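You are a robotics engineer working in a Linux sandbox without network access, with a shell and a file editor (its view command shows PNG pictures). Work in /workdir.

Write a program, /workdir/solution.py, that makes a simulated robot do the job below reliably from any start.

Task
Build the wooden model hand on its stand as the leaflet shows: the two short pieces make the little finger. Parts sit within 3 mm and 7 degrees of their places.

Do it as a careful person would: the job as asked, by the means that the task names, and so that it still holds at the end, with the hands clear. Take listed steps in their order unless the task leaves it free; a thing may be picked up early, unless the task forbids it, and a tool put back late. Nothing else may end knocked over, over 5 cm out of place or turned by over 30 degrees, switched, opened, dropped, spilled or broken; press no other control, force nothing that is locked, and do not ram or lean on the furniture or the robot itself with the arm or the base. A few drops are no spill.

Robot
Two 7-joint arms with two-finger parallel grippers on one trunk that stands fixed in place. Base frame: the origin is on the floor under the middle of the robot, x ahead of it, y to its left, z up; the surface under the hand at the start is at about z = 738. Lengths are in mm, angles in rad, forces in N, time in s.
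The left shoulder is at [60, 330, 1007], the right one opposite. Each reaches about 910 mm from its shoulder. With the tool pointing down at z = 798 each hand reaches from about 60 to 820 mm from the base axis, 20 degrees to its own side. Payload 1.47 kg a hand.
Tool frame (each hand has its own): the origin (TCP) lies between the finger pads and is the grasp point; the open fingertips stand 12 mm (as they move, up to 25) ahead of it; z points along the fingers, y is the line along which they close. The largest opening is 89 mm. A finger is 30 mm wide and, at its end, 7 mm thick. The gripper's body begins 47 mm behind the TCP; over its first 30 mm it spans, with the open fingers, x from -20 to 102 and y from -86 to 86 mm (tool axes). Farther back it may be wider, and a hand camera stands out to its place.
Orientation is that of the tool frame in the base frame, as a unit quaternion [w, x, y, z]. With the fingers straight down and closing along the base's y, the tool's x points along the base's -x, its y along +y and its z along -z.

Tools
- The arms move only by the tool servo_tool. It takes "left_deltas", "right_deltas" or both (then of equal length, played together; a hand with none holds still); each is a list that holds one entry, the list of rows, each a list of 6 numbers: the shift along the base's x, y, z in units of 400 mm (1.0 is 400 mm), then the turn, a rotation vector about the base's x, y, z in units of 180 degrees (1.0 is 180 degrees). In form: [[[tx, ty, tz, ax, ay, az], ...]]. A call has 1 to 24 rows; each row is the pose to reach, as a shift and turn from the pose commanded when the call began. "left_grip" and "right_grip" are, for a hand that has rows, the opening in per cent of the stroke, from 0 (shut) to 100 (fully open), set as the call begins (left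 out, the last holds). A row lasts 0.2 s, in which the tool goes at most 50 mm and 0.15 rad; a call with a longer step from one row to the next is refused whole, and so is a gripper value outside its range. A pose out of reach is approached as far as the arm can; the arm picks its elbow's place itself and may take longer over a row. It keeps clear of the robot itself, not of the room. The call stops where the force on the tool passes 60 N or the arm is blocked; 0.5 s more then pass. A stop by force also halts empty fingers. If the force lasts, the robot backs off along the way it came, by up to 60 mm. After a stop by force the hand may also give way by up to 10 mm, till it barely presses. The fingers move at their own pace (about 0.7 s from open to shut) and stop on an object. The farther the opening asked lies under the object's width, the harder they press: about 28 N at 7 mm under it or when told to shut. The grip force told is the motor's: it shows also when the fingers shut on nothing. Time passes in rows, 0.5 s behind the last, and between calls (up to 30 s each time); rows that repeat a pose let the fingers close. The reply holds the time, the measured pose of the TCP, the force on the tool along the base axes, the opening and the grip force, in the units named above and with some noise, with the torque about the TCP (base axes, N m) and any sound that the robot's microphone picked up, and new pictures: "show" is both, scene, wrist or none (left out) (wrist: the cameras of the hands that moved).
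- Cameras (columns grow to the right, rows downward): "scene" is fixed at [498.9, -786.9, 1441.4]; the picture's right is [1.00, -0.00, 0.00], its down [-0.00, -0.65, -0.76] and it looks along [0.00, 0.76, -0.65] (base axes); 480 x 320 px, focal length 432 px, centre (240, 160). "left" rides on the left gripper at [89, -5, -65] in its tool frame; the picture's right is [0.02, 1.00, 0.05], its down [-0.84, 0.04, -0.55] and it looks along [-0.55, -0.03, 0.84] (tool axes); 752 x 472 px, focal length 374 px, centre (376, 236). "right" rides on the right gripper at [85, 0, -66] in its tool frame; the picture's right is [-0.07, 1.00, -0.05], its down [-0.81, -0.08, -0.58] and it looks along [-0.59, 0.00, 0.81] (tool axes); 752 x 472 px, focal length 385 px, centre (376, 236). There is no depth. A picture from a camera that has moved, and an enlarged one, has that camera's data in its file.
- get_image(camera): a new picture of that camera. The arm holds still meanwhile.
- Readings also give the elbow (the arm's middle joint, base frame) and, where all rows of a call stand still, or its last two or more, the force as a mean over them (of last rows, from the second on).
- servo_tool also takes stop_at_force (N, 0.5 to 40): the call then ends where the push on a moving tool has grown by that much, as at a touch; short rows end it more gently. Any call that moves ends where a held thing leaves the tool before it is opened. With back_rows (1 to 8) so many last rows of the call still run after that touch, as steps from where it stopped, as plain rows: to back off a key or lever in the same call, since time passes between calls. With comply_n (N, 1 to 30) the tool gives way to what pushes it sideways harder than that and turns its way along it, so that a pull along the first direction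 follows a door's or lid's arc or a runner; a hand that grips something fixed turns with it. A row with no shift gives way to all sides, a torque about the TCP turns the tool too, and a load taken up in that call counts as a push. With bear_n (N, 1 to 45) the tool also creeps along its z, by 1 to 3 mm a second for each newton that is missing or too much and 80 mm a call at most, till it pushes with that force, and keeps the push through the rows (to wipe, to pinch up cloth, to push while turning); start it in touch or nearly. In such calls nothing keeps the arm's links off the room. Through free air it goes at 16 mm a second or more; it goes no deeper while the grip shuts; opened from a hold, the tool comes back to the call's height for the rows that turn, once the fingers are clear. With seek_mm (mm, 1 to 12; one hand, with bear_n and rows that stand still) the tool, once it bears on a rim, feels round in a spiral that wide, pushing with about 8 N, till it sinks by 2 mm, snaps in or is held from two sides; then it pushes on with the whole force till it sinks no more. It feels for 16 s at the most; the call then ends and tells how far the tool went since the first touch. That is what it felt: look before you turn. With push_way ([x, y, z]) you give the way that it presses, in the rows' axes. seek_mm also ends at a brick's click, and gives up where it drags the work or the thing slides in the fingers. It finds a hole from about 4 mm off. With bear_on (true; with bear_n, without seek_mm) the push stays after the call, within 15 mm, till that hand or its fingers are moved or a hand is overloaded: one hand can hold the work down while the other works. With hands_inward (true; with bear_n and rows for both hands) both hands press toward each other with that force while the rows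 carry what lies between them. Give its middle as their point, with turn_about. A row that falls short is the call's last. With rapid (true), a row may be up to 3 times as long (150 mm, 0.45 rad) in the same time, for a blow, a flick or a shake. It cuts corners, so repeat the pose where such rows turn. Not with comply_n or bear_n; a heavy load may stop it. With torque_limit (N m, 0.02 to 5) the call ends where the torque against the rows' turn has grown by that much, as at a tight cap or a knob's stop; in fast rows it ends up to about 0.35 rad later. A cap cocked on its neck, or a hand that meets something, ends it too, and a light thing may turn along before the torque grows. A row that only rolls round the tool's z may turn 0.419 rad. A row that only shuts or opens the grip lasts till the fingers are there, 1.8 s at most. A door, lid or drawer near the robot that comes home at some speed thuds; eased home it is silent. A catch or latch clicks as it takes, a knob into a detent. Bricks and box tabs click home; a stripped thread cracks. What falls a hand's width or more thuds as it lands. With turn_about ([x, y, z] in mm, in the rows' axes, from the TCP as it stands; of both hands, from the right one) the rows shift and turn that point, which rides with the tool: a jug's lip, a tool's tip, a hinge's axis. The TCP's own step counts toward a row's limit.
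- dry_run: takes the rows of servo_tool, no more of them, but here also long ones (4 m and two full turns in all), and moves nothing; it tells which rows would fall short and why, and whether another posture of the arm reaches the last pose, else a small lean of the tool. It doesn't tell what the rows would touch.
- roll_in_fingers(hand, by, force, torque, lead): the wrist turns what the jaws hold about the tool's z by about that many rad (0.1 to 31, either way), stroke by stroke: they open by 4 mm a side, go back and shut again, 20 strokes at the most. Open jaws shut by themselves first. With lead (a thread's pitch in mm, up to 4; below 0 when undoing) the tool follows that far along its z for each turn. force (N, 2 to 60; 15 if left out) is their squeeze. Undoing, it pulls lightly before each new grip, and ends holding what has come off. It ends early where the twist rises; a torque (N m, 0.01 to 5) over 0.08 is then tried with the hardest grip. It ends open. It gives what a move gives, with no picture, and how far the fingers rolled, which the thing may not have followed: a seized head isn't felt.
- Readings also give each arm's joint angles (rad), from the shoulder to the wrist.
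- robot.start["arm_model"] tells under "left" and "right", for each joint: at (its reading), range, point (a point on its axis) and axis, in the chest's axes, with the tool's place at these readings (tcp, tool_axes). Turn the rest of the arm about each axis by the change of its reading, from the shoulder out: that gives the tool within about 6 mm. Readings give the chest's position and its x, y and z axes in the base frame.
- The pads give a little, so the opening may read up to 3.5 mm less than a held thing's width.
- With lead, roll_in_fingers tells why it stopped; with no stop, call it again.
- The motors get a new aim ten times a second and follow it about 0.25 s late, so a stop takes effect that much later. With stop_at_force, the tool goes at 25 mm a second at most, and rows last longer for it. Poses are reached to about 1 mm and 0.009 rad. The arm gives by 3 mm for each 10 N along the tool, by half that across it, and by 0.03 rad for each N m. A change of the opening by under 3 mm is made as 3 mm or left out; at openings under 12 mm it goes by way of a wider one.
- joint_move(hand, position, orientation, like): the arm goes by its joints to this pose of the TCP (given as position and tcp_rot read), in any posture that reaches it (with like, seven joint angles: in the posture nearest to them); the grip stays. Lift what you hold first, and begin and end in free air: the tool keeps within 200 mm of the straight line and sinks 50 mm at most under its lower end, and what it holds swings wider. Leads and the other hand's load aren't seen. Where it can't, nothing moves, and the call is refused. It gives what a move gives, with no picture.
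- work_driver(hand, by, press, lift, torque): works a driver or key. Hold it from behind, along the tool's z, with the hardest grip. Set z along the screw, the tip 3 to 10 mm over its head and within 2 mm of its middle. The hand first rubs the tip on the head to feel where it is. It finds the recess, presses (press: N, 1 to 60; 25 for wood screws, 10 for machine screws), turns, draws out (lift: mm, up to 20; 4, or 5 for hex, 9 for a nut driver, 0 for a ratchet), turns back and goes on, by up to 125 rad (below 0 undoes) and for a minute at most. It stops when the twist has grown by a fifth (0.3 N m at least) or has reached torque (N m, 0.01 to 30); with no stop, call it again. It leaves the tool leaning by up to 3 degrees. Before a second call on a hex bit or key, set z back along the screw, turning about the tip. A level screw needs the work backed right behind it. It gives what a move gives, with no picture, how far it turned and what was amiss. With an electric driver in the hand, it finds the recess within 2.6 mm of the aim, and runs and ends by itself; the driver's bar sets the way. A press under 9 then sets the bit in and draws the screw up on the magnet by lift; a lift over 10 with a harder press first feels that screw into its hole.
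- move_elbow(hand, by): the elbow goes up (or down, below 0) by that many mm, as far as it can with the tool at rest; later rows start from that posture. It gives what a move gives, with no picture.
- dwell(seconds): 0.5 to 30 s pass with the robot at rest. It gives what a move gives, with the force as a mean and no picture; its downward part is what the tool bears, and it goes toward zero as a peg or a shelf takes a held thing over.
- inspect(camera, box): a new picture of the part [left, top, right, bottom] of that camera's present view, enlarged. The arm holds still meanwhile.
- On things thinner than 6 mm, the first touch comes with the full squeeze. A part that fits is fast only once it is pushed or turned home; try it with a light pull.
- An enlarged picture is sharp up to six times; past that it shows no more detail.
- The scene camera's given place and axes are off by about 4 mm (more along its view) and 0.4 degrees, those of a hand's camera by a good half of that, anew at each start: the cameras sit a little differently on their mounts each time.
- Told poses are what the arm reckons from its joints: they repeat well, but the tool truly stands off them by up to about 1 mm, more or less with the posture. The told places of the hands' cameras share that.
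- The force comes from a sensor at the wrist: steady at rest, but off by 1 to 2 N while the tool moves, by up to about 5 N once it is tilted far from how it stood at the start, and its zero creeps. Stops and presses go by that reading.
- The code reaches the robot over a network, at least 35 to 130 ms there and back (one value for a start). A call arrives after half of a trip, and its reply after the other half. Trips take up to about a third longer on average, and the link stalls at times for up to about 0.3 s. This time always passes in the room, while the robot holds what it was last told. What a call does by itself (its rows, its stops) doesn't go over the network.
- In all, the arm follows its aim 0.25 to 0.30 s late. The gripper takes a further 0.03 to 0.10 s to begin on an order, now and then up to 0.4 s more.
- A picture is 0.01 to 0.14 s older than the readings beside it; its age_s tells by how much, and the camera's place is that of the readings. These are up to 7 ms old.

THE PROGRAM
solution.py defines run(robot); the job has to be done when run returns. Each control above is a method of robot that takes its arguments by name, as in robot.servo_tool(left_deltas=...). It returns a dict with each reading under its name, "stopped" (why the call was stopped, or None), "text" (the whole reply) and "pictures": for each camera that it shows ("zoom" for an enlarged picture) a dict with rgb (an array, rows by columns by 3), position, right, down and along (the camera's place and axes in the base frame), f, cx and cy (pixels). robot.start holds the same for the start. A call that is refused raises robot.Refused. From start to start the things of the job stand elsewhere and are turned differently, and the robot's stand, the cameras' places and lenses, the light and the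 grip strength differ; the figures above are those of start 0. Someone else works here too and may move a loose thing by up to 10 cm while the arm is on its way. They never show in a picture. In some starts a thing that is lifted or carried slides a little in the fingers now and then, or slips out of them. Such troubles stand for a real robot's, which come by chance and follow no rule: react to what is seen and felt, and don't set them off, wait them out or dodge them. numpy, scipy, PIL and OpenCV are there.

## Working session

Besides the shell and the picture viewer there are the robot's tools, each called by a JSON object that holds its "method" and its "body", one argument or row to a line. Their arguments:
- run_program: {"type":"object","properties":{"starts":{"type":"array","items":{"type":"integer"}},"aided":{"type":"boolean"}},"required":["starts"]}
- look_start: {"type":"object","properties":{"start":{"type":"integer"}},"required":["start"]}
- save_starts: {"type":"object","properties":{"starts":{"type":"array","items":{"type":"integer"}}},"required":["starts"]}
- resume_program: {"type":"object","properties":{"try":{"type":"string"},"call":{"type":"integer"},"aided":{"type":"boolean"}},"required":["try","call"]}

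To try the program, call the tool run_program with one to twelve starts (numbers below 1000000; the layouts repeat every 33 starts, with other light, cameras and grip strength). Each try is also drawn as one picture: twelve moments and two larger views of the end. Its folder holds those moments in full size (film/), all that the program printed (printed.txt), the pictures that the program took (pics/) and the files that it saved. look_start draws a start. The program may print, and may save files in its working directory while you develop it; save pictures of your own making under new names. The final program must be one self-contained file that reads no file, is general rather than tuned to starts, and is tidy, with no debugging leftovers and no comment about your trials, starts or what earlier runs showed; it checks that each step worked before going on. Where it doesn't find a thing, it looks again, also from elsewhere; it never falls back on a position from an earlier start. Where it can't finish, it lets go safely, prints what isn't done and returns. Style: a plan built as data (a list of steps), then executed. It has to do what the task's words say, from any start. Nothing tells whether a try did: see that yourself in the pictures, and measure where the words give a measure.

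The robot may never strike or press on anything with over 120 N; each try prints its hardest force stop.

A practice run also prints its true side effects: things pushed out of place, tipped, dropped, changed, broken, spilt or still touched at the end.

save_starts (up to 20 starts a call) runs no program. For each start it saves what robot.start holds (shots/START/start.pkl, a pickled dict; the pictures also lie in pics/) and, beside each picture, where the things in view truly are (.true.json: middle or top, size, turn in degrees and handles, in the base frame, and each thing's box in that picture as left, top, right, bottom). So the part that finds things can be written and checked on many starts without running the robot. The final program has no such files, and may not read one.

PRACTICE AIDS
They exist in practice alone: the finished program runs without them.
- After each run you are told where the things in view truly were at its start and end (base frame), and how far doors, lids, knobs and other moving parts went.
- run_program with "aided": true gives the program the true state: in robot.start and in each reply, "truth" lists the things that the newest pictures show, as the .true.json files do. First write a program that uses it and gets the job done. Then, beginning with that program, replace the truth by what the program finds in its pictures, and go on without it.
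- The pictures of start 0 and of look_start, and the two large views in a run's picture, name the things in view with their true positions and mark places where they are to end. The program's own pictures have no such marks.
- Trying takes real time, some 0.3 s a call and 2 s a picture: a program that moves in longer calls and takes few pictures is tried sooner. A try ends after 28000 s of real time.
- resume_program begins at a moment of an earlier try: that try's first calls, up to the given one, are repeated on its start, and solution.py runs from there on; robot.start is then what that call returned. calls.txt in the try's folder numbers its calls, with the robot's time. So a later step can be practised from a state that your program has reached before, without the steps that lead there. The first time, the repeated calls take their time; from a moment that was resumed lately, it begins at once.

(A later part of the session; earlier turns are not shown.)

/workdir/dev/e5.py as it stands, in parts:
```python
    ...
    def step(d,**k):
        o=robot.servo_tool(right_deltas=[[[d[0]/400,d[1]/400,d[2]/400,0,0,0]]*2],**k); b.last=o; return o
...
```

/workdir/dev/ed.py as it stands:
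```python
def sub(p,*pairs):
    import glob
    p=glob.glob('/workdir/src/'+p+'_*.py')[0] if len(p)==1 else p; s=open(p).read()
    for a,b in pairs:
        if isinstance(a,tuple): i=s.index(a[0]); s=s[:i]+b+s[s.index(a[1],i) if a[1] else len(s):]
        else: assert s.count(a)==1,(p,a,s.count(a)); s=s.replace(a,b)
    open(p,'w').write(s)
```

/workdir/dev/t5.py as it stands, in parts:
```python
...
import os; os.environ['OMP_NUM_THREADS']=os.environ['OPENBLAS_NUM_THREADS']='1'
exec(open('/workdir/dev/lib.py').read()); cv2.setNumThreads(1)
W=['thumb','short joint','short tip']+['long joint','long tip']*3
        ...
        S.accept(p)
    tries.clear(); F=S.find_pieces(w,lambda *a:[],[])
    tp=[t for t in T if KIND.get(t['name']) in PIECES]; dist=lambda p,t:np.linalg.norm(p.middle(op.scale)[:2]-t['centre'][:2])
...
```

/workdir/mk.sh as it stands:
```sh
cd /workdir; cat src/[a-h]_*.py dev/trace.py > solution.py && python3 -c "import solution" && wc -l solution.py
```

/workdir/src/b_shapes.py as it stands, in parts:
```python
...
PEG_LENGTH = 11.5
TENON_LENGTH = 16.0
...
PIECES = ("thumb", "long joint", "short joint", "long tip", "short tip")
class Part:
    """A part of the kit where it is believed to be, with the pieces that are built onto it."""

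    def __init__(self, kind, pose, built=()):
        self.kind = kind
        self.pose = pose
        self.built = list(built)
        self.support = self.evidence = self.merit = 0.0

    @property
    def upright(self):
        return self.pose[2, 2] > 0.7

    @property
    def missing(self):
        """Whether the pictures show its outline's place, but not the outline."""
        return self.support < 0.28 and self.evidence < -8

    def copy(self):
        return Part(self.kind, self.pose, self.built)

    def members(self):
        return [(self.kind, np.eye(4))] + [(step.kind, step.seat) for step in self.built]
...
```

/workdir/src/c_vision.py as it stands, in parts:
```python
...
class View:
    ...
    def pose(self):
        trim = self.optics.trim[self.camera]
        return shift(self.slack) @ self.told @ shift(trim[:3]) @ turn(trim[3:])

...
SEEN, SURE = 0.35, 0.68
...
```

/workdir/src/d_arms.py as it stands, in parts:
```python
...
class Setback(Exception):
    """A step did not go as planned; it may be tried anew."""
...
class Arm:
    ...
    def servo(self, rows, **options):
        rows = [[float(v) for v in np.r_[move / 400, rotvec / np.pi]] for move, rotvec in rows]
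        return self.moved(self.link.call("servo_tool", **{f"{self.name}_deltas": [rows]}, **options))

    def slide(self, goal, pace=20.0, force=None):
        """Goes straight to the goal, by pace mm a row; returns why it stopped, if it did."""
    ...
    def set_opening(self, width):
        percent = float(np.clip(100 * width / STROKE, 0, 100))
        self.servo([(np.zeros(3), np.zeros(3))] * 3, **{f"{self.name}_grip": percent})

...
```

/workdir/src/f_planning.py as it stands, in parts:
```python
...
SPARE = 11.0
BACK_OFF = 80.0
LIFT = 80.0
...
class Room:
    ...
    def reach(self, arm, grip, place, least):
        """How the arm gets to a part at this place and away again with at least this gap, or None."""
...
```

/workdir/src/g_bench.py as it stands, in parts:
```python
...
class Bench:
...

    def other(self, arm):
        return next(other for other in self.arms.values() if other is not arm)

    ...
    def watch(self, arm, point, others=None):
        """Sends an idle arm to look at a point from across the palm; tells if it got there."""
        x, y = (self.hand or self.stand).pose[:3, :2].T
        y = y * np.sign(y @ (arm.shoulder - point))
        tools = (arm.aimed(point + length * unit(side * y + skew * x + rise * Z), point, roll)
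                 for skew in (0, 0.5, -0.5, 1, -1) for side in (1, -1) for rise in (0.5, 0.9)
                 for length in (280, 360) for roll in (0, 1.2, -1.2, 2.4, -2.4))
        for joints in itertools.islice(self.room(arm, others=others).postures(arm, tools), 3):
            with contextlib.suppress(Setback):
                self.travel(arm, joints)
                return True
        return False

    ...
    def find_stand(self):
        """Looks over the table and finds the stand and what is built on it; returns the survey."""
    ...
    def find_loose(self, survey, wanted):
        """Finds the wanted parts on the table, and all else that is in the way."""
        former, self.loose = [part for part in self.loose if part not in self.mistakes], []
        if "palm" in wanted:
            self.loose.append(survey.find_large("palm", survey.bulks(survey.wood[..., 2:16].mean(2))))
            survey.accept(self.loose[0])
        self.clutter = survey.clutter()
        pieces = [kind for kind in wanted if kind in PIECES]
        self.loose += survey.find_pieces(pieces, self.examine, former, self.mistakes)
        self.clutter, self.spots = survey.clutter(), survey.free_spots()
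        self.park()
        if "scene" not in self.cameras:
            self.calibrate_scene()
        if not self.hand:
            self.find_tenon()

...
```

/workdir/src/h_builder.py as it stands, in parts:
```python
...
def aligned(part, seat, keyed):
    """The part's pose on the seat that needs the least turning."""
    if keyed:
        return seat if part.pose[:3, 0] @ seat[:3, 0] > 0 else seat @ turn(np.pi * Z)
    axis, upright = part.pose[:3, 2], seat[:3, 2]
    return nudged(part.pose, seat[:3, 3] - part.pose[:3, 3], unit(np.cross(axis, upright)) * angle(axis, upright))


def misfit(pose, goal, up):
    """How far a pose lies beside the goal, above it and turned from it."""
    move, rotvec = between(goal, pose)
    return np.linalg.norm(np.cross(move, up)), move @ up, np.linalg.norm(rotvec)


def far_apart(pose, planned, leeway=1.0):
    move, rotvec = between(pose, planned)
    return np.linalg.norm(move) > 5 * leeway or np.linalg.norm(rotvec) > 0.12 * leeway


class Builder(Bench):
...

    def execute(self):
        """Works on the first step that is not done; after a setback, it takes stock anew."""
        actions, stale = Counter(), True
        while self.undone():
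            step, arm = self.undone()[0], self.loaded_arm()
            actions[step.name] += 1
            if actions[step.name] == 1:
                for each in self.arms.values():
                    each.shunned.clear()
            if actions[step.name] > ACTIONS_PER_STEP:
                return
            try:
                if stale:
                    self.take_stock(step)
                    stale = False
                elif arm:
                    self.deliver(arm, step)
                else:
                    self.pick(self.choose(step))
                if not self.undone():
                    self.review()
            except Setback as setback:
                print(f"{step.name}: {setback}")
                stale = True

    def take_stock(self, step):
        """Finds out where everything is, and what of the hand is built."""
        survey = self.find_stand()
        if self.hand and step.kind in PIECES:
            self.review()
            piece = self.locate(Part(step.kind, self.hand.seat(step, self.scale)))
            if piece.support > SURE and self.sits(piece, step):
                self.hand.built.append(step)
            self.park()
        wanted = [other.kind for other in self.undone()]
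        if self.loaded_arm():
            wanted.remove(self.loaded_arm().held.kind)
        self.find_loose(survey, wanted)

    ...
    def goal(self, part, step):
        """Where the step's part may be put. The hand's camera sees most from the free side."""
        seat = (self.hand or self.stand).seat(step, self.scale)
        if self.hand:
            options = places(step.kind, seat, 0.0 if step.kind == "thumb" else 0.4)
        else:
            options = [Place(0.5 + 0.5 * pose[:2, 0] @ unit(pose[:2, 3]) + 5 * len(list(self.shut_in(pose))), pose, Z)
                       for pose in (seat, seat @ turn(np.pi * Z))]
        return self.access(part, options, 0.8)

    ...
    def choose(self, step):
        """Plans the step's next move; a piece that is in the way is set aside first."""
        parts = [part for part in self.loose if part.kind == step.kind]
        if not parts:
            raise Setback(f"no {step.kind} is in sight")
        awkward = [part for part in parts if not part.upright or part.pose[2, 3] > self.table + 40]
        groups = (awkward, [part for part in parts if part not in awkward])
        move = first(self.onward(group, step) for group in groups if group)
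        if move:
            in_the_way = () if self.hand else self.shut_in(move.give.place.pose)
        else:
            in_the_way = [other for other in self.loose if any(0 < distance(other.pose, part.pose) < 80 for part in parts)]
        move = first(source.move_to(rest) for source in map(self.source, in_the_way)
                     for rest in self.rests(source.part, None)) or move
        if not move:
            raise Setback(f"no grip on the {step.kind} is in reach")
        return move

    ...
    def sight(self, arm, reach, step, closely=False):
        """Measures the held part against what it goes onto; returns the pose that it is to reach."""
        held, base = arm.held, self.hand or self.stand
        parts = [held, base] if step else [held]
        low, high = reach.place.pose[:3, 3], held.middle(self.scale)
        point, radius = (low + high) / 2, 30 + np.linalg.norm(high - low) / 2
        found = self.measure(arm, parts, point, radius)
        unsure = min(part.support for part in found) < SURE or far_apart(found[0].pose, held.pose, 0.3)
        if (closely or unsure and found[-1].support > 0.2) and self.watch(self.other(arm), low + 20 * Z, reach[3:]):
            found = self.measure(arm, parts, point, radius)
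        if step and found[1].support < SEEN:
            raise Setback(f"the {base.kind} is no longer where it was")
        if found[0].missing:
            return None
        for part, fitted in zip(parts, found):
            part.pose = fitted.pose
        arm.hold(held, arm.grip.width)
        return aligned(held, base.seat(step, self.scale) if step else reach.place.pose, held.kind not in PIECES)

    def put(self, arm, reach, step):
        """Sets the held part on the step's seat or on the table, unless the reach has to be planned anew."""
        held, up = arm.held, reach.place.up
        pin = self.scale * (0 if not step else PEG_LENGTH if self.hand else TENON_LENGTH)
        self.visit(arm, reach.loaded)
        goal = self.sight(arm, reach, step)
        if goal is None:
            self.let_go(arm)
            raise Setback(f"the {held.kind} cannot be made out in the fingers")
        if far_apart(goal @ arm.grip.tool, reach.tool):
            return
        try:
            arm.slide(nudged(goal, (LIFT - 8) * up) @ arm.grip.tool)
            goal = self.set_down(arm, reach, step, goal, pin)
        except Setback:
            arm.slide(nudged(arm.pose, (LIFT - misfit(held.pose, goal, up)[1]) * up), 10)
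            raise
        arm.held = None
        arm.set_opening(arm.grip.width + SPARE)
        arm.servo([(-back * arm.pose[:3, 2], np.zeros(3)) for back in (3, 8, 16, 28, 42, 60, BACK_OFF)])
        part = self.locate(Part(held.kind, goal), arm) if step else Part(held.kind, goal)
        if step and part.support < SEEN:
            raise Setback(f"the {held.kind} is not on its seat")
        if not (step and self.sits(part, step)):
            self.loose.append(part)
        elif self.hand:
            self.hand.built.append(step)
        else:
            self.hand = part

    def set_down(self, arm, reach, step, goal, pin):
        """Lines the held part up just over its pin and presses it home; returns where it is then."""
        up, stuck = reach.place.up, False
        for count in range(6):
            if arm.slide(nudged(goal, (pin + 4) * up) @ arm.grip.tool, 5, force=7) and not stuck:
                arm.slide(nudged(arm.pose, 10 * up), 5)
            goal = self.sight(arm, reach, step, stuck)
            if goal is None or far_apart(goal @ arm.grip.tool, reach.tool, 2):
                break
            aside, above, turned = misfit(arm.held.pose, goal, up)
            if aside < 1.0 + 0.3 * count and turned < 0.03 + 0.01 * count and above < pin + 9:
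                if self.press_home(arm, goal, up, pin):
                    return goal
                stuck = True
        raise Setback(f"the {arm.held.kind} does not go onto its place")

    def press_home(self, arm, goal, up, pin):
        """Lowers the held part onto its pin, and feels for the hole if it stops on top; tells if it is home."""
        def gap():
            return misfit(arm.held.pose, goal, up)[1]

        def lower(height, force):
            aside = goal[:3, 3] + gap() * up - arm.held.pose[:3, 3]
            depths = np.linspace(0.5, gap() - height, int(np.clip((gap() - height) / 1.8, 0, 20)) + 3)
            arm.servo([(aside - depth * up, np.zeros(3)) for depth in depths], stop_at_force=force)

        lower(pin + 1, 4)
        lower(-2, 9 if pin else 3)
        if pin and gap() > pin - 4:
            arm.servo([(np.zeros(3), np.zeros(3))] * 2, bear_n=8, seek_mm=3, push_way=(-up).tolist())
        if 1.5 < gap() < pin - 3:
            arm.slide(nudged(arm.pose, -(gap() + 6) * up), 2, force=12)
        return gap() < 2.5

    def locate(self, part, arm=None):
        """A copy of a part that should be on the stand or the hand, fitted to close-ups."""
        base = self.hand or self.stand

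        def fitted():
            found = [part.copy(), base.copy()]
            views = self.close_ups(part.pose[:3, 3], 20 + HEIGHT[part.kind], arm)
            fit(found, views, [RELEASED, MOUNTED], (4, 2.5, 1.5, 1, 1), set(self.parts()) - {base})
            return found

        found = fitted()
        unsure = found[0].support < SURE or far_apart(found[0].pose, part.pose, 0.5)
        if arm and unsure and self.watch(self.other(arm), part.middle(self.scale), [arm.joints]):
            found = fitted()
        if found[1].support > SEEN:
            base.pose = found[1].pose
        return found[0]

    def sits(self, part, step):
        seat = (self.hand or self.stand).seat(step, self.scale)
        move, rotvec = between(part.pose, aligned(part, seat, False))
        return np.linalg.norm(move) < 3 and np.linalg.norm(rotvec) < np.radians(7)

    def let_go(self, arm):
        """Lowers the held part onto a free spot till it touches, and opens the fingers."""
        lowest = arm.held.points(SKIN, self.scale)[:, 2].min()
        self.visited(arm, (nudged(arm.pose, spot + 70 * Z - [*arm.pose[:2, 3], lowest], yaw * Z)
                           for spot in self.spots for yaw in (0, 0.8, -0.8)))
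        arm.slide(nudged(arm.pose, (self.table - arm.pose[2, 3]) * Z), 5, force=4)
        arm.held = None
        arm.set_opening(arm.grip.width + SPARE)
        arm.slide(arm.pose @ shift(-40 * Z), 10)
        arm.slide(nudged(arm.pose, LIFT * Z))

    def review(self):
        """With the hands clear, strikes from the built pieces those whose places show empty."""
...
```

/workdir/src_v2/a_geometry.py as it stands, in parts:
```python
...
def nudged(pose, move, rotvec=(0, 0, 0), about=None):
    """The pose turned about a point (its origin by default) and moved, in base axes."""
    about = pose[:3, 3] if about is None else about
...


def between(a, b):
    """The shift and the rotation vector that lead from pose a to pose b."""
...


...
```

```bash
cd /workdir && cat > /tmp/e2.py <<'EOF'
import sys; sys.path.insert(0,'/workdir/dev')
from ed import sub
sub('g',('former, self.loose = [part for part in self.loose if part not in self.mistakes], []','former, self.loose = self.loose, []'))
sub('h',('''        survey = self.find_stand()
        if self.hand and step.kind in PIECES:
            self.review()
            piece = self.locate(Part(step.kind, self.hand.seat(step, self.scale)))
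            if piece.support > SURE and self.sits(piece, step):
                self.hand.built.append(step)
''','''        survey = self.find_stand()
        self.loose = [part for part in self.loose if self.on_table(part) and part not in self.mistakes]
        if self.hand and step.kind in PIECES:
            self.review()
            piece = self.locate(Part(step.kind, self.hand.seat(step, self.scale)))
            if piece.support > SURE:
                self.note(piece, step)
'''),
('''    def execute(self):''','''    def on_table(self, part):
        return part.pose[2, 3] < self.table + 40

    def execute(self):'''),
('not part.upright or part.pose[2, 3] > self.table + 40]','not (part.upright and self.on_table(part))]'),
(('''        goal = self.sight(arm, reach, step)
        if goal is None:''','    def press_home'),'''        goal = self.sight(arm, reach, step)
        if goal is not None:
            if far_apart(goal @ arm.grip.tool, reach.tool):
                return
            goal = self.set_down(arm, reach, step, goal)
        if goal is None:
            self.let_go(arm)
            raise Setback(f"the {held.kind} does not go onto its place in this grip")
        arm.held = None
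        arm.set_opening(arm.grip.width + SPARE)
        arm.servo([(-back * arm.pose[:3, 2], np.zeros(3)) for back in (3, 8, 16, 28, 42, 60, BACK_OFF)])
        part = self.locate(Part(held.kind, goal), arm) if step else Part(held.kind, goal)
        if step and part.support < SEEN:
            raise Setback(f"the {held.kind} is not on its seat")
        self.note(part, step)

    def set_down(self, arm, reach, step, goal):
        """Lines the held part up just over its pin and presses it home; returns where it is then, or None."""
        up, stuck, home = reach.place.up, False, False
        pin = self.scale * (0 if not step else PEG_LENGTH if self.hand else TENON_LENGTH)
        hover = nudged(goal, (LIFT - 8) * up) @ arm.grip.tool
        try:
            arm.slide(hover)
            for count in range(6):
                if arm.slide(nudged(goal, (pin + 4) * up) @ arm.grip.tool, 5, force=7) and not stuck:
                    arm.slide(nudged(arm.pose, 10 * up), 5)
                goal = self.sight(arm, reach, step, stuck)
                if goal is None or far_apart(goal @ arm.grip.tool, reach.tool, 2):
                    break
                aside, above, turned = misfit(arm.held.pose, goal, up)
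                if aside < 1.0 + 0.3 * count and turned < 0.03 + 0.01 * count and above < pin + 9:
                    home, stuck = self.press_home(arm, goal, up, pin), True
                    if home:
                        return goal
            return None
        finally:
            if not home:
                arm.slide(nudged(arm.pose, misfit(hover, arm.pose, up)[1] * up), 10)

'''),
('''        held, up = arm.held, reach.place.up
        pin = self.scale * (0 if not step else PEG_LENGTH if self.hand else TENON_LENGTH)
        self.visit''','''        held = arm.held
        self.visit'''),
('return gap() < 2.5','return gap() < (2.5 if pin else 6)'),
(('    def sits(self','    def let_go'),'''    def note(self, part, step):
        """Counts a part as built if it sits on the step's seat, and else as loose."""
        seat = (self.hand or self.stand).seat(step, self.scale) if step else None
        move, rotvec = between(part.pose, aligned(part, seat, False)) if step else (np.inf, np.inf)
        if np.linalg.norm(move) > 3 or np.linalg.norm(rotvec) > np.radians(7):
            self.loose.append(part)
        elif self.hand:
            self.hand.built.append(step)
        else:
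            self.hand = part

'''))
sub('h',('''        part = self.locate(Part(held.kind, goal), arm) if step else Part(held.kind, goal)
        if step and part.support < SEEN:
            raise Setback(f"the {held.kind} is not on its seat")
        self.note(part, step)
''','''        if step:
            part = self.locate(Part(held.kind, goal), arm)
            if part.support < SEEN:
                raise Setback(f"the {held.kind} is not on its seat")
            self.note(part, step)
        else:
            self.loose.append(Part(held.kind, goal))
'''),
('''        seat = (self.hand or self.stand).seat(step, self.scale) if step else None
        move, rotvec = between(part.pose, aligned(part, seat, False)) if step else (np.inf, np.inf)
''','''        move, rotvec = between(part.pose, aligned(part, self.base.seat(step, self.scale), False))
'''),
('seat = (self.hand or self.stand).seat(step, self.scale)','seat = self.base.seat(step, self.scale)'),
('held, base = arm.held, self.hand or self.stand','held, base = arm.held, self.base'),
('        base = self.hand or self.stand\n','        base = self.base\n'))
sub('g',('(self.hand or self.stand).pose[:3, :2].T','self.base.pose[:3, :2].T'),
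('''    def other(self, arm):''','''    @property
    def base(self):
        """What the next part goes onto."""
        return self.hand or self.stand

    def other(self, arm):'''))
sub('/workdir/dev/t5.py',('lambda *a:[],[])','lambda *a:[],[],[])'))
EOF
python3 /tmp/e2.py && sh mk.sh && cat dev/sim.py | head -70
```

```text
2024 solution.py
# kinematic dry run of the plan on stored worlds: sim.py [-v] L...
import os; os.environ['OMP_NUM_THREADS']=os.environ['OPENBLAS_NUM_THREADS']='1'
exec(open('/workdir/dev/lib.py').read()); cv2.setNumThreads(1)
class Fake:
    class Refused(Exception): pass
    def __init__(s,b): s.b=b; s.r=dict(b.link.readings,stopped=None); s.start=b.link.robot.start; s.n=0; s.width=0; s.lim=1
    def set(s,a,j):
        T=a.frames(j)[0]; x,y,z,w=Rotation.from_matrix(T[:3,:3]).as_quat()
        s.r={**s.r,a.name+'_position':T[:3,3],a.name+'_tcp_rot':[w,x,y,z],a.name+'_joint angles':j}; return s.r
    def joint_move(s,hand,position,orientation,like): s.n+=1; return s.set(s.b.arms[hand],np.array(like))
    def servo_tool(s,**k):
        for a in s.b.arms.values():
            if a.name+'_deltas' in k:
                row=np.array(k[a.name+'_deltas'][0][-1]); goal=nudged(a.frames(a.joints)[0],row[:3]*400,row[3:]*np.pi); j=a.joints
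                for _ in range(12):
                    J,e=a.slope(j,goal); d=J.T@np.linalg.solve(J@J.T+1e-4*np.eye(6),e); j=j+d*min(1,.1/max(abs(d).max(),1e-9))
                s.set(a,j)
            if a.name+'_grip' in k: s.r={**s.r,a.name+'_opening':k[a.name+'_grip']*STROKE/100 or s.width-1}
        return s.r
def dry(b,verbose=False,steps=None):
    f=b.link.robot=Fake(b); log=[]; b.close_up=lambda *a:[]; b.check_unmoved=lambda *a:None; b.identify=lambda *a:None; b.review=lambda:None
    def loc(p,*a): p.support=1; return p
    b.locate=loc; cnt=[0]
    def look(w):
        cnt[0]+=1
        if cnt[0]>1: raise KeyError('survey')
    b.take_stock=look
    b.sight=lambda arm,reach,step,c=0:aligned(arm.held,(b.hand or b.stand).seat(step,b.scale) if step else reach.place.pose,arm.held.kind=='palm')
    b.press_home=lambda arm,goal,*a:not arm.slide(goal@arm.grip.tool)
    pick,put=b.pick,b.put
    def pk(m):
        f.width=m.grip.width; log.append(f"{m.arm.name[0]}{np.degrees(np.arccos(-m.grip.tool[2,2])):.0f}{'p' if m.grip.width<8 else ''}{'_' if m.part.pose[2,2]<.7 else ''}/{m.cost:.1f}"); pick(m)
        if verbose: print(m.part.kind,m.arm.name,m.take.tool[:3,3],m.take.tool[:3,2],'grip',m.grip.tool[:3,3],m.grip.tool[:3,2],np.array([m.grip.cost,m.take.cost,m.give.cost]),m.give.tool[:3,2],round(time.process_time()-t0,1))
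    def pt(arm,reach,step=None):
        if not step: log[-1]+='>REST' if reach.place.pose[2,2]>.7 else '>LAY'
        return put(arm,reach,step)
    b.pick,b.put=pk,pt; t0=time.process_time()
    if not b.parks:
        b.aim_parks(b.stand.middle(b.scale))
        for a,j in b.parks.items(): b.link.readings=f.set(a,j); a.set_opening(14)
    try: b.execute(); ok=not b.undone(); b.park()
    except (KeyError,Setback) as e: ok=False
    return f"{'ok  ' if ok else 'FAIL'} {time.process_time()-t0:.0f}s j{f.n} "+' '.join(log)
if __name__=='__main__':
    for L in [a for a in sys.argv[1:] if a!='-v']: print(L,dry(world(int(L)),'-v' in sys.argv),flush=True)
```

```bash
cd /workdir && (python3 dev/sim.py 3 12 16 & python3 dev/t5.py 1 18 201:0; wait)
```

```text
3 ok   24s j37 r20p/7.3 l40/0.4 l20/0.5 l20/1.2 r20/1.9 l20/6.2 l75_/3.6 r0/1.1 r0/1.2 r40/2.7
12 ok   14s j29 r0/0.7 r0/0.4 r0/0.4 r0/0.9 l0/1.3 r0/2.7 l90_/5.1 r0/0.7 r0/0.8 r0/1.1
1 9/9  s 1.31/0 p 1.20/0 low ['1.00/0.78', '0.95/0.75'] margin 0.20 phantom 0.92/0.56 [ 837. -568.] t56
16 ok   27s j40 r60/2.8 r20/0.2 l40/0.6 r40/1.9 r40/4.7 l20/5.9 r40/0.3 r40/1.8 l60/2.7 l40/4.9
18 9/9  s 1.26/0 p 1.24/0 low [] margin 0.19 phantom 1.09/0.71 [ 693. -306.] t27Traceback (most recent call last):
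  File "/workdir/dev/t5.py", line 18, in <module>
    views,z,T,large=case(c); op=views[0].optics; t0=time.time(); S=Survey(views,z); tries=[]; m=S.match
                    ~~~~^^^
  File "/workdir/dev/t5.py", line 8, in case
    op=R.optics(st); T=survey_data(int(run.split('start')[1])%33)[1]
                                       ~~~~~~~~~~~~~~~~~~^^^
IndexError: list index out of range
```

{"method": "run_program", "body": {
  "starts": [208,209,211,212,213,214,215,217,218,234,243]
}}

```text
start 208: the program ran to its end; ended at 675 s after 472 calls; force stops 0; side effects: none; picture: runs/020_start208/film.png
truly, at the start (base frame, mm): wrist stand middle [620.0, 113.0, 775.0], turned -38.0 degrees; wooden palm middle [686.0, 24.0, 791.0], turned -139.0 degrees; long finger joint middle [589.0, -50.0, 768.0], turned -7.0 degrees; long fingertip middle [549.0, 79.0, 768.0], turned 16.0 degrees; long finger joint middle [484.0, 249.0, 779.0], turned -156.0 degrees; long fingertip middle [570.0, 273.0, 768.0], turned -105.0 degrees; long finger joint middle [502.0, 65.0, 768.0], turned 76.0 degrees; long fingertip middle [798.0, 123.0, 768.0], turned -126.0 degrees; short finger joint middle [506.0, 189.0, 773.0], turned 18.0 degrees; short fingertip middle [458.0, 21.0, 762.0], turned 54.0 degrees; thick thumb middle [556.0, -92.0, 772.0], turned 78.0 degrees; peg board middle [480.0, 249.0, 754.0], turned -28.0 degrees; leaflet middle [812.0, 338.0, 874.0], turned -38.0 degrees; grooved post middle [837.0, -143.0, 827.0], turned -53.0 degrees
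truly, at the end (base frame, mm): wrist stand middle [620.0, 113.0, 775.0], turned -38.0 degrees; wooden palm middle [626.0, 108.0, 836.0], turned 142.0 degrees; long finger joint middle [612.0, 119.0, 889.0], turned -14.0 degrees; long fingertip middle [646.0, 94.0, 923.0], turned 53.0 degrees; long finger joint middle [646.0, 94.0, 888.0], turned -134.0 degrees; long fingertip middle [629.0, 107.0, 928.0], turned -143.0 degrees; long finger joint middle [629.0, 107.0, 893.0], turned -112.0 degrees; long fingertip middle [612.0, 119.0, 924.0], turned -134.0 degrees; short finger joint middle [595.0, 132.0, 878.0], turned -20.0 degrees; short fingertip middle [595.0, 133.0, 901.0], turned 62.0 degrees; thick thumb middle [673.0, 73.0, 847.0], turned -32.0 degrees; light switch rocker middle [810.0, 544.0, 1197.0], turned to 7.0 degrees (shut -7.0, open 7.0); peg board middle [480.0, 249.0, 754.0], turned -28.0 degrees; door lever middle [531.0, 849.0, 1025.0], turned to -0.0 degrees (shut 0.0, open 40.0)
truly, parts that move: light switch rocker turns from -7 (shut) to 7 (open) degrees: 7 at the start, 7 to 7 on the way, 7 at the end; door lever turns from 0 (shut) to 40 (open) degrees: -0 at the start, -0 to -0 on the way, -0 at the end

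start 209: the program ran to its end; ended at 482 s after 359 calls; force stops 0; side effects: none; picture: runs/020_start209/film.png
truly, at the start (base frame, mm): wrist stand middle [631.0, -46.0, 780.0], turned -119.0 degrees; wooden palm middle [785.0, -271.0, 796.0], turned 24.0 degrees; long finger joint middle [710.0, -136.0, 773.0], turned 30.0 degrees; long fingertip middle [600.0, -162.0, 774.0], turned -116.0 degrees; long finger joint middle [479.0, 17.0, 784.0], turned -162.0 degrees; long fingertip middle [529.0, 162.0, 774.0], turned 171.0 degrees; long finger joint middle [476.0, -138.0, 773.0], turned -97.0 degrees; long fingertip middle [401.0, 73.0, 774.0], turned -127.0 degrees; short finger joint middle [530.0, 16.0, 778.0], turned 13.0 degrees; short fingertip middle [597.0, -237.0, 767.0], turned 113.0 degrees; thick thumb middle [701.0, -181.0, 777.0], turned 135.0 degrees; peg board middle [524.0, 35.0, 759.0], turned -58.0 degrees; grooved post middle [799.0, -357.0, 832.0], turned -74.0 degrees
truly, at the end (base frame, mm): wrist stand middle [631.0, -46.0, 780.0], turned -119.0 degrees; wooden palm middle [627.0, -52.0, 840.0], turned 62.0 degrees; long finger joint middle [616.0, -74.0, 893.0], turned 77.0 degrees; long fingertip middle [636.0, -36.0, 928.0], turned -72.0 degrees; long finger joint middle [636.0, -36.0, 893.0], turned -146.0 degrees; long fingertip middle [616.0, -74.0, 927.0], turned 173.0 degrees; long finger joint middle [626.0, -55.0, 897.0], turned -66.0 degrees; long fingertip middle [626.0, -55.0, 932.0], turned -104.0 degrees; short finger joint middle [646.0, -18.0, 882.0], turned 49.0 degrees; short fingertip middle [646.0, -17.0, 905.0], turned 57.0 degrees; thick thumb middle [600.0, -103.0, 851.0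], turned 165.0 degrees; door lever middle [674.0, 666.0, 1031.0], turned to -0.0 degrees (shut 0.0, open 40.0)
truly, parts that move: door lever turns from 0 (shut) to 40 (open) degrees: -0 at the start, -0 to -0 on the way, -0 at the end; light switch rocker turns from -7 (shut) to 7 (open) degrees: 7 at the start, 7 to 7 on the way, 7 at the end

start 211: the program ran to its end; ended at 809 s after 484 calls; force stops 0; side effects: none; picture: runs/020_start211/film.png
truly, at the start (base frame, mm): wrist stand middle [687.0, -68.0, 778.0], turned -103.0 degrees; wooden palm middle [653.0, -279.0, 795.0], turned 115.0 degrees; long finger joint middle [643.0, -163.0, 770.0], turned 134.0 degrees; long fingertip middle [509.0, -74.0, 771.0], turned -44.0 degrees; long finger joint middle [506.0, -14.0, 770.0], turned -24.0 degrees; long fingertip middle [528.0, 84.0, 784.0], turned 141.0 degrees; long finger joint middle [441.0, 28.0, 770.0], turned 147.0 degrees; long fingertip middle [597.0, -114.0, 771.0], turned 120.0 degrees; short finger joint middle [605.0, 214.0, 776.0], turned 163.0 degrees; short fingertip middle [559.0, 246.0, 764.0], turned 50.0 degrees; thick thumb middle [488.0, -120.0, 775.0], turned 62.0 degrees; peg board middle [538.0, 135.0, 755.0], turned -53.0 degrees; peep sight middle [673.0, -382.0, 766.0], turned 25.0 degrees; leaflet middle [855.0, 94.0, 883.0], turned -57.0 degrees
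truly, at the end (base frame, mm): wrist stand middle [614.0, -6.0, 778.0], turned -103.0 degrees; wooden palm middle [615.0, 1.0, 844.0], turned -102.0 degrees; long finger joint middle [612.0, -18.0, 902.0], turned 17.0 degrees; long fingertip middle [616.0, 4.0, 945.0], turned -101.0 degrees; long finger joint middle [621.0, 28.0, 901.0], turned -82.0 degrees; long fingertip middle [621.0, 28.0, 939.0], turned -131.0 degrees; long finger joint middle [616.0, 5.0, 907.0], turned 90.0 degrees; long fingertip middle [612.0, -18.0, 940.0], turned -177.0 degrees; short finger joint middle [607.0, -40.0, 890.0], turned 91.0 degrees; short fingertip middle [607.0, -40.0, 914.0], turned 173.0 degrees; thick thumb middle [628.0, 64.0, 856.0], turned 2.0 degrees; peep sight middle [673.0, -382.0, 766.0], turned 25.0 degrees; door lever middle [745.0, 718.0, 1026.0], turned to -0.0 degrees (shut 0.0, open 40.0)
truly, parts that move: door lever turns from 0 (shut) to 40 (open) degrees: -0 at the start, -0 to -0 on the way, -0 at the end

start 212: the program ran to its end; ended at 512 s after 353 calls; force stops 0; side effects: none; picture: runs/020_start212/film.png
truly, at the start (base frame, mm): wrist stand middle [602.0, -104.0, 778.0], turned -65.0 degrees; wooden palm middle [531.0, -272.0, 795.0], turned 2.0 degrees; long finger joint middle [392.0, 8.0, 770.0], turned -159.0 degrees; long fingertip middle [450.0, -155.0, 771.0], turned -20.0 degrees; long finger joint middle [703.0, -178.0, 770.0], turned 9.0 degrees; long fingertip middle [436.0, 41.0, 771.0], turned -13.0 degrees; long finger joint middle [343.0, -5.0, 770.0], turned 68.0 degrees; long fingertip middle [500.0, -102.0, 771.0], turned -18.0 degrees; short finger joint middle [699.0, -254.0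, 763.0], turned 117.0 degrees; short fingertip middle [642.0, -364.0, 764.0], turned 22.0 degrees; thick thumb middle [553.0, -29.0, 787.0], turned -162.0 degrees; peg board middle [527.0, 7.0, 755.0], turned -56.0 degrees; leaflet middle [848.0, 31.0, 878.0], turned -62.0 degrees
truly, at the end (base frame, mm): wrist stand middle [602.0, -104.0, 778.0], turned -65.0 degrees; wooden palm middle [605.0, -112.0, 844.0], turned 115.0 degrees; long finger joint middle [606.0, -115.0, 907.0], turned -89.0 degrees; long fingertip middle [616.0, -136.0, 940.0], turned 51.0 degrees; long finger joint middle [597.0, -93.0, 903.0], turned -132.0 degrees; long fingertip middle [606.0, -115.0, 945.0], turned 72.0 degrees; long finger joint middle [616.0, -136.0, 902.0], turned 137.0 degrees; long fingertip middle [597.0, -94.0, 941.0], turned 142.0 degrees; short finger joint middle [587.0, -73.0, 890.0], turned -129.0 degrees; short fingertip middle [587.0, -73.0, 915.0], turned 135.0 degrees; thick thumb middle [632.0, -169.0, 856.0], turned -142.0 degrees; door lever middle [717.0, 604.0, 1025.0], turned to -0.0 degrees (shut 0.0, open 40.0)
truly, parts that move: door lever turns from 0 (shut) to 40 (open) degrees: -0 at the start, -0 to -0 on the way, -0 at the end

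start 213: the program ran to its end; ended at 566 s after 369 calls; force stops 0; side effects: none; picture: runs/020_start213/film.png
truly, at the start (base frame, mm): wrist stand middle [621.0, -79.0, 775.0], turned 69.0 degrees; wooden palm middle [705.0, -276.0, 791.0], turned -118.0 degrees; long finger joint middle [520.0, -234.0, 767.0], turned -59.0 degrees; long fingertip middle [528.0, -28.0, 768.0], turned 122.0 degrees; long finger joint middle [476.0, -83.0, 767.0], turned 152.0 degrees; long fingertip middle [367.0, 11.0, 768.0], turned 140.0 degrees; long finger joint middle [695.0, 16.0, 767.0], turned 38.0 degrees; long fingertip middle [407.0, 54.0, 768.0], turned -133.0 degrees; short finger joint middle [584.0, 221.0, 761.0], turned -101.0 degrees; short fingertip middle [440.0, -46.0, 761.0], turned 42.0 degrees; thick thumb middle [713.0, -64.0, 771.0], turned 173.0 degrees; peg board middle [524.0, 94.0, 753.0], turned 114.0 degrees
truly, at the end (base frame, mm): wrist stand middle [621.0, -79.0, 775.0], turned 69.0 degrees; wooden palm middle [624.0, -72.0, 838.0], turned -111.0 degrees; long finger joint middle [633.0, -48.0, 893.0], turned -94.0 degrees; long fingertip middle [626.0, -69.0, 935.0], turned -34.0 degrees; long finger joint middle [626.0, -69.0, 898.0], turned 12.0 degrees; long fingertip middle [633.0, -48.0, 930.0], turned 135.0 degrees; long finger joint middle [618.0, -90.0, 894.0], turned 150.0 degrees; long fingertip middle [618.0, -90.0, 931.0], turned 72.0 degrees; short finger joint middle [610.0, -110.0, 882.0], turned -76.0 degrees; short fingertip middle [611.0, -110.0, 906.0], turned -97.0 degrees; thick thumb middle [646.0, -15.0, 850.0], turned 123.0 degrees; door lever middle [746.0, 670.0, 1024.0],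 turned to -0.0 degrees (shut 0.0, open 40.0)
truly, parts that move: door lever turns from 0 (shut) to 40 (open) degrees: -0 at the start, -0 to -0 on the way, -0 at the end

start 214: the program ran to its end; ended at 535 s after 375 calls; force stops 0; side effects: none; picture: runs/020_start214/film.png
truly, at the start (base frame, mm): wrist stand middle [710.0, 64.0, 775.0], turned 67.0 degrees; wooden palm middle [862.0, -56.0, 790.0], turned 37.0 degrees; long finger joint middle [481.0, 149.0, 779.0], turned -98.0 degrees; long fingertip middle [498.0, -31.0, 769.0], turned -5.0 degrees; long finger joint middle [580.0, 118.0, 768.0], turned 6.0 degrees; long fingertip middle [445.0, 42.0, 769.0], turned -164.0 degrees; long finger joint middle [656.0, 226.0, 768.0], turned 98.0 degrees; long fingertip middle [568.0, -84.0, 769.0], turned 126.0 degrees; short finger joint middle [616.0, 93.0, 762.0], turned 76.0 degrees; short fingertip middle [462.0, 233.0, 762.0], turned 174.0 degrees; thick thumb middle [661.0, -50.0, 772.0], turned 48.0 degrees; peg board middle [524.0, 171.0, 754.0], turned -23.0 degrees; leaflet middle [767.0, 339.0, 871.0], turned -31.0 degrees
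truly, at the end (base frame, mm): wrist stand middle [711.0, 63.0, 775.0], turned 67.0 degrees; wooden palm middle [708.0, 56.0, 834.0], turned 67.0 degrees; long finger joint middle [707.0, 53.0, 890.0], turned -75.0 degrees; long fingertip middle [715.0, 72.0, 921.0], turned -43.0 degrees; long finger joint middle [715.0, 72.0, 887.0], turned 58.0 degrees; long fingertip middle [699.0, 34.0, 920.0], turned -157.0 degrees; long finger joint middle [699.0, 34.0, 886.0], turned 141.0 degrees; long fingertip middle [707.0, 53.0, 925.0], turned 164.0 degrees; short finger joint middle [723.0, 91.0, 875.0], turned 24.0 degrees; short fingertip middle [723.0, 91.0, 897.0], turned 152.0 degrees; thick thumb middle [686.0, 4.0, 845.0], turned 71.0 degrees; door lever middle [440.0, 773.0, 1026.0], turned to -0.0 degrees (shut 0.0, open 40.0); light switch rocker middle [774.0, 529.0, 1198.0], turned to 7.0 degrees (shut -7.0, open 7.0); leaflet middle [767.0, 339.0, 871.0], turned -31.0 degrees
truly, parts that move: door lever turns from 0 (shut) to 40 (open) degrees: -0 at the start, -0 to -0 on the way, -0 at the end; light switch rocker turns from -7 (shut) to 7 (open) degrees: 7 at the start, 7 to 7 on the way, 7 at the end

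start 215: the program ran to its end; ended at 613 s after 416 calls; force stops 0; side effects: none; picture: runs/020_start215/film.png
truly, at the start (base frame, mm): wrist stand middle [602.0, -4.0, 771.0], turned -58.0 degrees; wooden palm middle [678.0, -247.0, 787.0], turned 40.0 degrees; long finger joint middle [679.0, 197.0, 763.0], turned -70.0 degrees; long fingertip middle [708.0, -154.0, 764.0], turned 154.0 degrees; long finger joint middle [501.0, 13.0, 763.0], turned -102.0 degrees; long fingertip middle [755.0, 143.0, 764.0], turned -55.0 degrees; long finger joint middle [753.0, 107.0, 763.0], turned 168.0 degrees; long fingertip middle [545.0, 204.0, 764.0], turned -28.0 degrees; short finger joint middle [506.0, -196.0, 757.0], turned -137.0 degrees; short fingertip middle [456.0, 52.0, 758.0], turned -126.0 degrees; thick thumb middle [572.0, -160.0, 768.0], turned 57.0 degrees; grooved post middle [564.0, -298.0, 822.0], turned -145.0 degrees; peg board middle [564.0, 138.0, 749.0], turned -91.0 degrees; grooved post middle [600.0, -349.0, 822.0], turned -145.0 degrees; peep sight middle [515.0, -378.0, 763.0], turned -21.0 degrees; post holder middle [600.0, -349.0, 750.0], turned -145.0 degrees
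truly, at the end (base frame, mm): wrist stand middle [602.0, -4.0, 771.0], turned -58.0 degrees; wooden palm middle [606.0, -10.0, 832.0], turned 121.0 degrees; long finger joint middle [608.0, -13.0, 890.0], turned -53.0 degrees; long fingertip middle [620.0, -31.0, 921.0], turned -145.0 degrees; long finger joint middle [619.0, -31.0, 885.0], turned -41.0 degrees; long fingertip middle [608.0, -13.0, 926.0], turned -99.0 degrees; long finger joint middle [597.0, 6.0, 886.0], turned 98.0 degrees; long fingertip middle [597.0, 6.0, 922.0], turned 92.0 degrees; short finger joint middle [586.0, 24.0, 875.0], turned -27.0 degrees; short fingertip middle [586.0, 24.0, 898.0], turned -49.0 degrees; thick thumb middle [637.0, -60.0, 843.0], turned 68.0 degrees; grooved post middle [564.0, -298.0, 822.0], turned -145.0 degrees; grooved post middle [600.0, -349.0, 822.0], turned -145.0 degrees
truly, parts that move: light switch rocker turns from -7 (shut) to 7 (open) degrees: 7 at the start, 7 to 7 on the way, 7 at the end

start 217: the program ran to its end; ended at 600 s after 402 calls; force stops 0; side effects: none; picture: runs/020_start217/film.png
truly, at the start (base frame, mm): wrist stand middle [710.0, -211.0, 772.0], turned 105.0 degrees; wooden palm middle [861.0, -277.0, 787.0], turned -130.0 degrees; long finger joint middle [643.0, 160.0, 765.0], turned -50.0 degrees; long fingertip middle [538.0, 116.0, 766.0], turned 137.0 degrees; long finger joint middle [682.0, -2.0, 765.0], turned 137.0 degrees; long fingertip middle [582.0, -196.0, 766.0], turned -114.0 degrees; long finger joint middle [537.0, -210.0, 765.0], turned 130.0 degrees; long fingertip middle [569.0, 128.0, 766.0], turned -167.0 degrees; short finger joint middle [524.0, -264.0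, 760.0], turned 138.0 degrees; short fingertip middle [424.0, -175.0, 760.0], turned 97.0 degrees; thick thumb middle [728.0, -21.0, 769.0], turned 158.0 degrees; peg board middle [484.0, -74.0, 752.0], turned -26.0 degrees
truly, at the end (base frame, mm): wrist stand middle [670.0, -144.0, 772.0], turned 106.0 degrees; wooden palm middle [668.0, -137.0, 830.0], turned -72.0 degrees; long finger joint middle [660.0, -115.0, 880.0], turned -93.0 degrees; long fingertip middle [673.0, -154.0, 915.0], turned 20.0 degrees; long finger joint middle [673.0, -154.0, 881.0], turned 79.0 degrees; long fingertip middle [660.0, -115.0, 914.0], turned -127.0 degrees; long finger joint middle [667.0, -134.0, 885.0], turned 43.0 degrees; long fingertip middle [667.0, -134.0, 918.0], turned 76.0 degrees; short finger joint middle [679.0, -173.0, 870.0], turned 51.0 degrees; short fingertip middle [678.0, -173.0, 892.0], turned 129.0 degrees; thick thumb middle [651.0, -84.0, 840.0], turned 152.0 degrees; door lever middle [722.0, 608.0, 1024.0], turned to -0.0 degrees (shut 0.0, open 40.0); grooved post middle [749.0, -452.0, 826.0], turned -66.0 degrees
truly, parts that move: door lever turns from 0 (shut) to 40 (open) degrees: -0 at the start, -0 to -0 on the way, -0 at the end; light switch rocker turns from -7 (shut) to 7 (open) degrees: 7 at the start, 7 to 7 on the way, 7 at the end

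start 218: the program ran to its end; ended at 875 s after 547 calls; force stops 0; side effects: none; picture: runs/020_start218/film.png
truly, at the start (base frame, mm): wrist stand middle [606.0, 148.0, 760.0], turned -53.0 degrees; wooden palm middle [688.0, 24.0, 776.0], turned -117.0 degrees; long finger joint middle [575.0, -22.0, 753.0], turned -59.0 degrees; long fingertip middle [532.0, 252.0, 754.0], turned -13.0 degrees; long finger joint middle [661.0, 254.0, 753.0], turned -155.0 degrees; long fingertip middle [470.0, 136.0, 754.0], turned 143.0 degrees; long finger joint middle [280.0, 208.0, 753.0], turned -40.0 degrees; long fingertip middle [425.0, 87.0, 754.0], turned -3.0 degrees; short finger joint middle [692.0, 133.0, 747.0], turned -102.0 degrees; short fingertip middle [397.0, 247.0, 759.0], turned -177.0 degrees; thick thumb middle [733.0, 214.0, 757.0], turned 74.0 degrees; peg board middle [416.0, 241.0, 739.0], turned -28.0 degrees; grooved post middle [799.0, -57.0, 813.0], turned -60.0 degrees; peep sight middle [805.0, -137.0, 753.0], turned 33.0 degrees
truly, at the end (base frame, mm): wrist stand middle [606.0, 148.0, 760.0], turned -53.0 degrees; wooden palm middle [610.0, 142.0, 821.0], turned 127.0 degrees; long finger joint middle [625.0, 123.0, 874.0], turned -7.0 degrees; long fingertip middle [613.0, 140.0, 914.0], turned 129.0 degrees; long finger joint middle [612.0, 140.0, 879.0], turned -28.0 degrees; long fingertip middle [626.0, 123.0, 909.0], turned -179.0 degrees; long finger joint middle [600.0, 157.0, 875.0], turned 26.0 degrees; long fingertip middle [600.0, 157.0, 910.0], turned 141.0 degrees; short finger joint middle [587.0, 174.0, 863.0], turned -66.0 degrees; short fingertip middle [587.0, 173.0, 886.0],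 turned -35.0 degrees; thick thumb middle [645.0, 96.0, 832.0], turned 56.0 degrees; light switch rocker middle [689.0, 640.0, 1183.0], turned to 7.0 degrees (shut -7.0, open 7.0); peg board middle [416.0, 241.0, 739.0], turned -28.0 degrees; door lever middle [355.0, 883.0, 1011.0], turned to -0.0 degrees (shut 0.0, open 40.0)
truly, parts that move: light switch rocker turns from -7 (shut) to 7 (open) degrees: 7 at the start, 7 to 7 on the way, 7 at the end; door lever turns from 0 (shut) to 40 (open) degrees: -0 at the start, -0 to -0 on the way, -0 at the end

start 234: the program ran to its end; ended at 952 s after 584 calls; force stops 0; side effects: none; picture: runs/020_start234/film.png
truly, at the start (base frame, mm): wrist stand middle [626.0, -78.0, 767.0], turned 95.0 degrees; wooden palm middle [816.0, -179.0, 782.0], turned -96.0 degrees; long finger joint middle [574.0, 128.0, 771.0], turned 175.0 degrees; long fingertip middle [641.0, 325.0, 744.0], turned -157.0 degrees; long finger joint middle [552.0, 10.0, 759.0], turned 167.0 degrees; long fingertip middle [471.0, -34.0, 760.0], turned -100.0 degrees; long finger joint middle [517.0, 46.0, 771.0], turned -50.0 degrees; long fingertip middle [517.0, -12.0, 760.0], turned 1.0 degrees; short finger joint middle [638.0, 139.0, 754.0], turned -15.0 degrees; short fingertip middle [699.0, 88.0, 754.0], turned 124.0 degrees; thick thumb middle [712.0, 12.0, 764.0], turned 29.0 degrees; peg board middle [520.0, 102.0, 746.0], turned -46.0 degrees
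truly, at the end (base frame, mm): wrist stand middle [626.0, -78.0, 767.0], turned 95.0 degrees; wooden palm middle [626.0, -71.0, 827.0], turned -85.0 degrees; long finger joint middle [626.0, -68.0, 884.0], turned 105.0 degrees; long fingertip middle [628.0, -90.0, 915.0], turned -27.0 degrees; long finger joint middle [627.0, -89.0, 880.0], turned -53.0 degrees; long fingertip middle [626.0, -68.0, 918.0], turned 130.0 degrees; long finger joint middle [624.0, -47.0, 879.0], turned -87.0 degrees; long fingertip middle [624.0, -47.0, 914.0], turned -24.0 degrees; short finger joint middle [629.0, -110.0, 868.0], turned -130.0 degrees; short fingertip middle [629.0, -110.0, 891.0], turned -133.0 degrees; thick thumb middle [621.0, -14.0, 837.0], turned 17.0 degrees; door lever middle [649.0, 734.0, 1017.0], turned to -0.0 degrees (shut 0.0, open 40.0)
truly, parts that move: door lever turns from 0 (shut) to 40 (open) degrees: -0 at the start, -0 to -0 on the way, -0 at the end

start 243: the program ran to its end; ended at 492 s after 350 calls; force stops 0; side effects: none; picture: runs/020_start243/film.png
truly, at the start (base frame, mm): wrist stand middle [361.0, -129.0, 768.0], turned -70.0 degrees; wooden palm middle [545.0, -34.0, 783.0], turned -133.0 degrees; long finger joint middle [502.0, 188.0, 760.0], turned 111.0 degrees; long fingertip middle [620.0, 81.0, 745.0], turned -73.0 degrees; long finger joint middle [411.0, 71.0, 772.0], turned 162.0 degrees; long fingertip middle [368.0, 90.0, 761.0], turned 119.0 degrees; long finger joint middle [369.0, -24.0, 760.0], turned -32.0 degrees; long fingertip middle [327.0, 91.0, 761.0], turned 72.0 degrees; short finger joint middle [506.0, 106.0, 766.0], turned -59.0 degrees; short fingertip middle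 [511.0, -112.0, 755.0], turned 139.0 degrees; thick thumb middle [504.0, -159.0, 765.0], turned 136.0 degrees; grooved post middle [463.0, -382.0, 820.0], turned -110.0 degrees; grooved post middle [521.0, -403.0, 820.0], turned -110.0 degrees; post holder middle [521.0, -403.0, 748.0], turned -110.0 degrees; sight stem middle [579.0, -424.0, 769.0], turned -110.0 degrees; peg board middle [492.0, 83.0, 747.0], turned -81.0 degrees
truly, at the end (base frame, mm): wrist stand middle [361.0, -129.0, 768.0], turned -70.0 degrees; wooden palm middle [364.0, -136.0, 827.0], turned 110.0 degrees; long finger joint middle [358.0, -119.0, 880.0], turned 56.0 degrees; long fingertip middle [372.0, -158.0, 914.0], turned 155.0 degrees; long finger joint middle [365.0, -139.0, 884.0], turned -133.0 degrees; long fingertip middle [358.0, -119.0, 915.0], turned -146.0 degrees; long finger joint middle [372.0, -159.0, 879.0], turned 33.0 degrees; long fingertip middle [365.0, -139.0, 919.0], turned 152.0 degrees; short finger joint middle [351.0, -100.0, 869.0], turned 5.0 degrees; short fingertip middle [351.0, -100.0, 891.0], turned -141.0 degrees; thick thumb middle [383.0, -190.0, 838.0], turned -138.0 degrees; grooved post middle [463.0, -382.0, 820.0], turned -110.0 degrees; grooved post middle [521.0, -403.0, 820.0], turned -110.0 degrees; peep sight middle [360.0, -457.0, 758.0], turned -70.0 degrees; post holder middle [521.0, -403.0, 748.0], turned -110.0 degrees; sight stem middle [579.0, -424.0, 769.0], turned -110.0 degrees
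```

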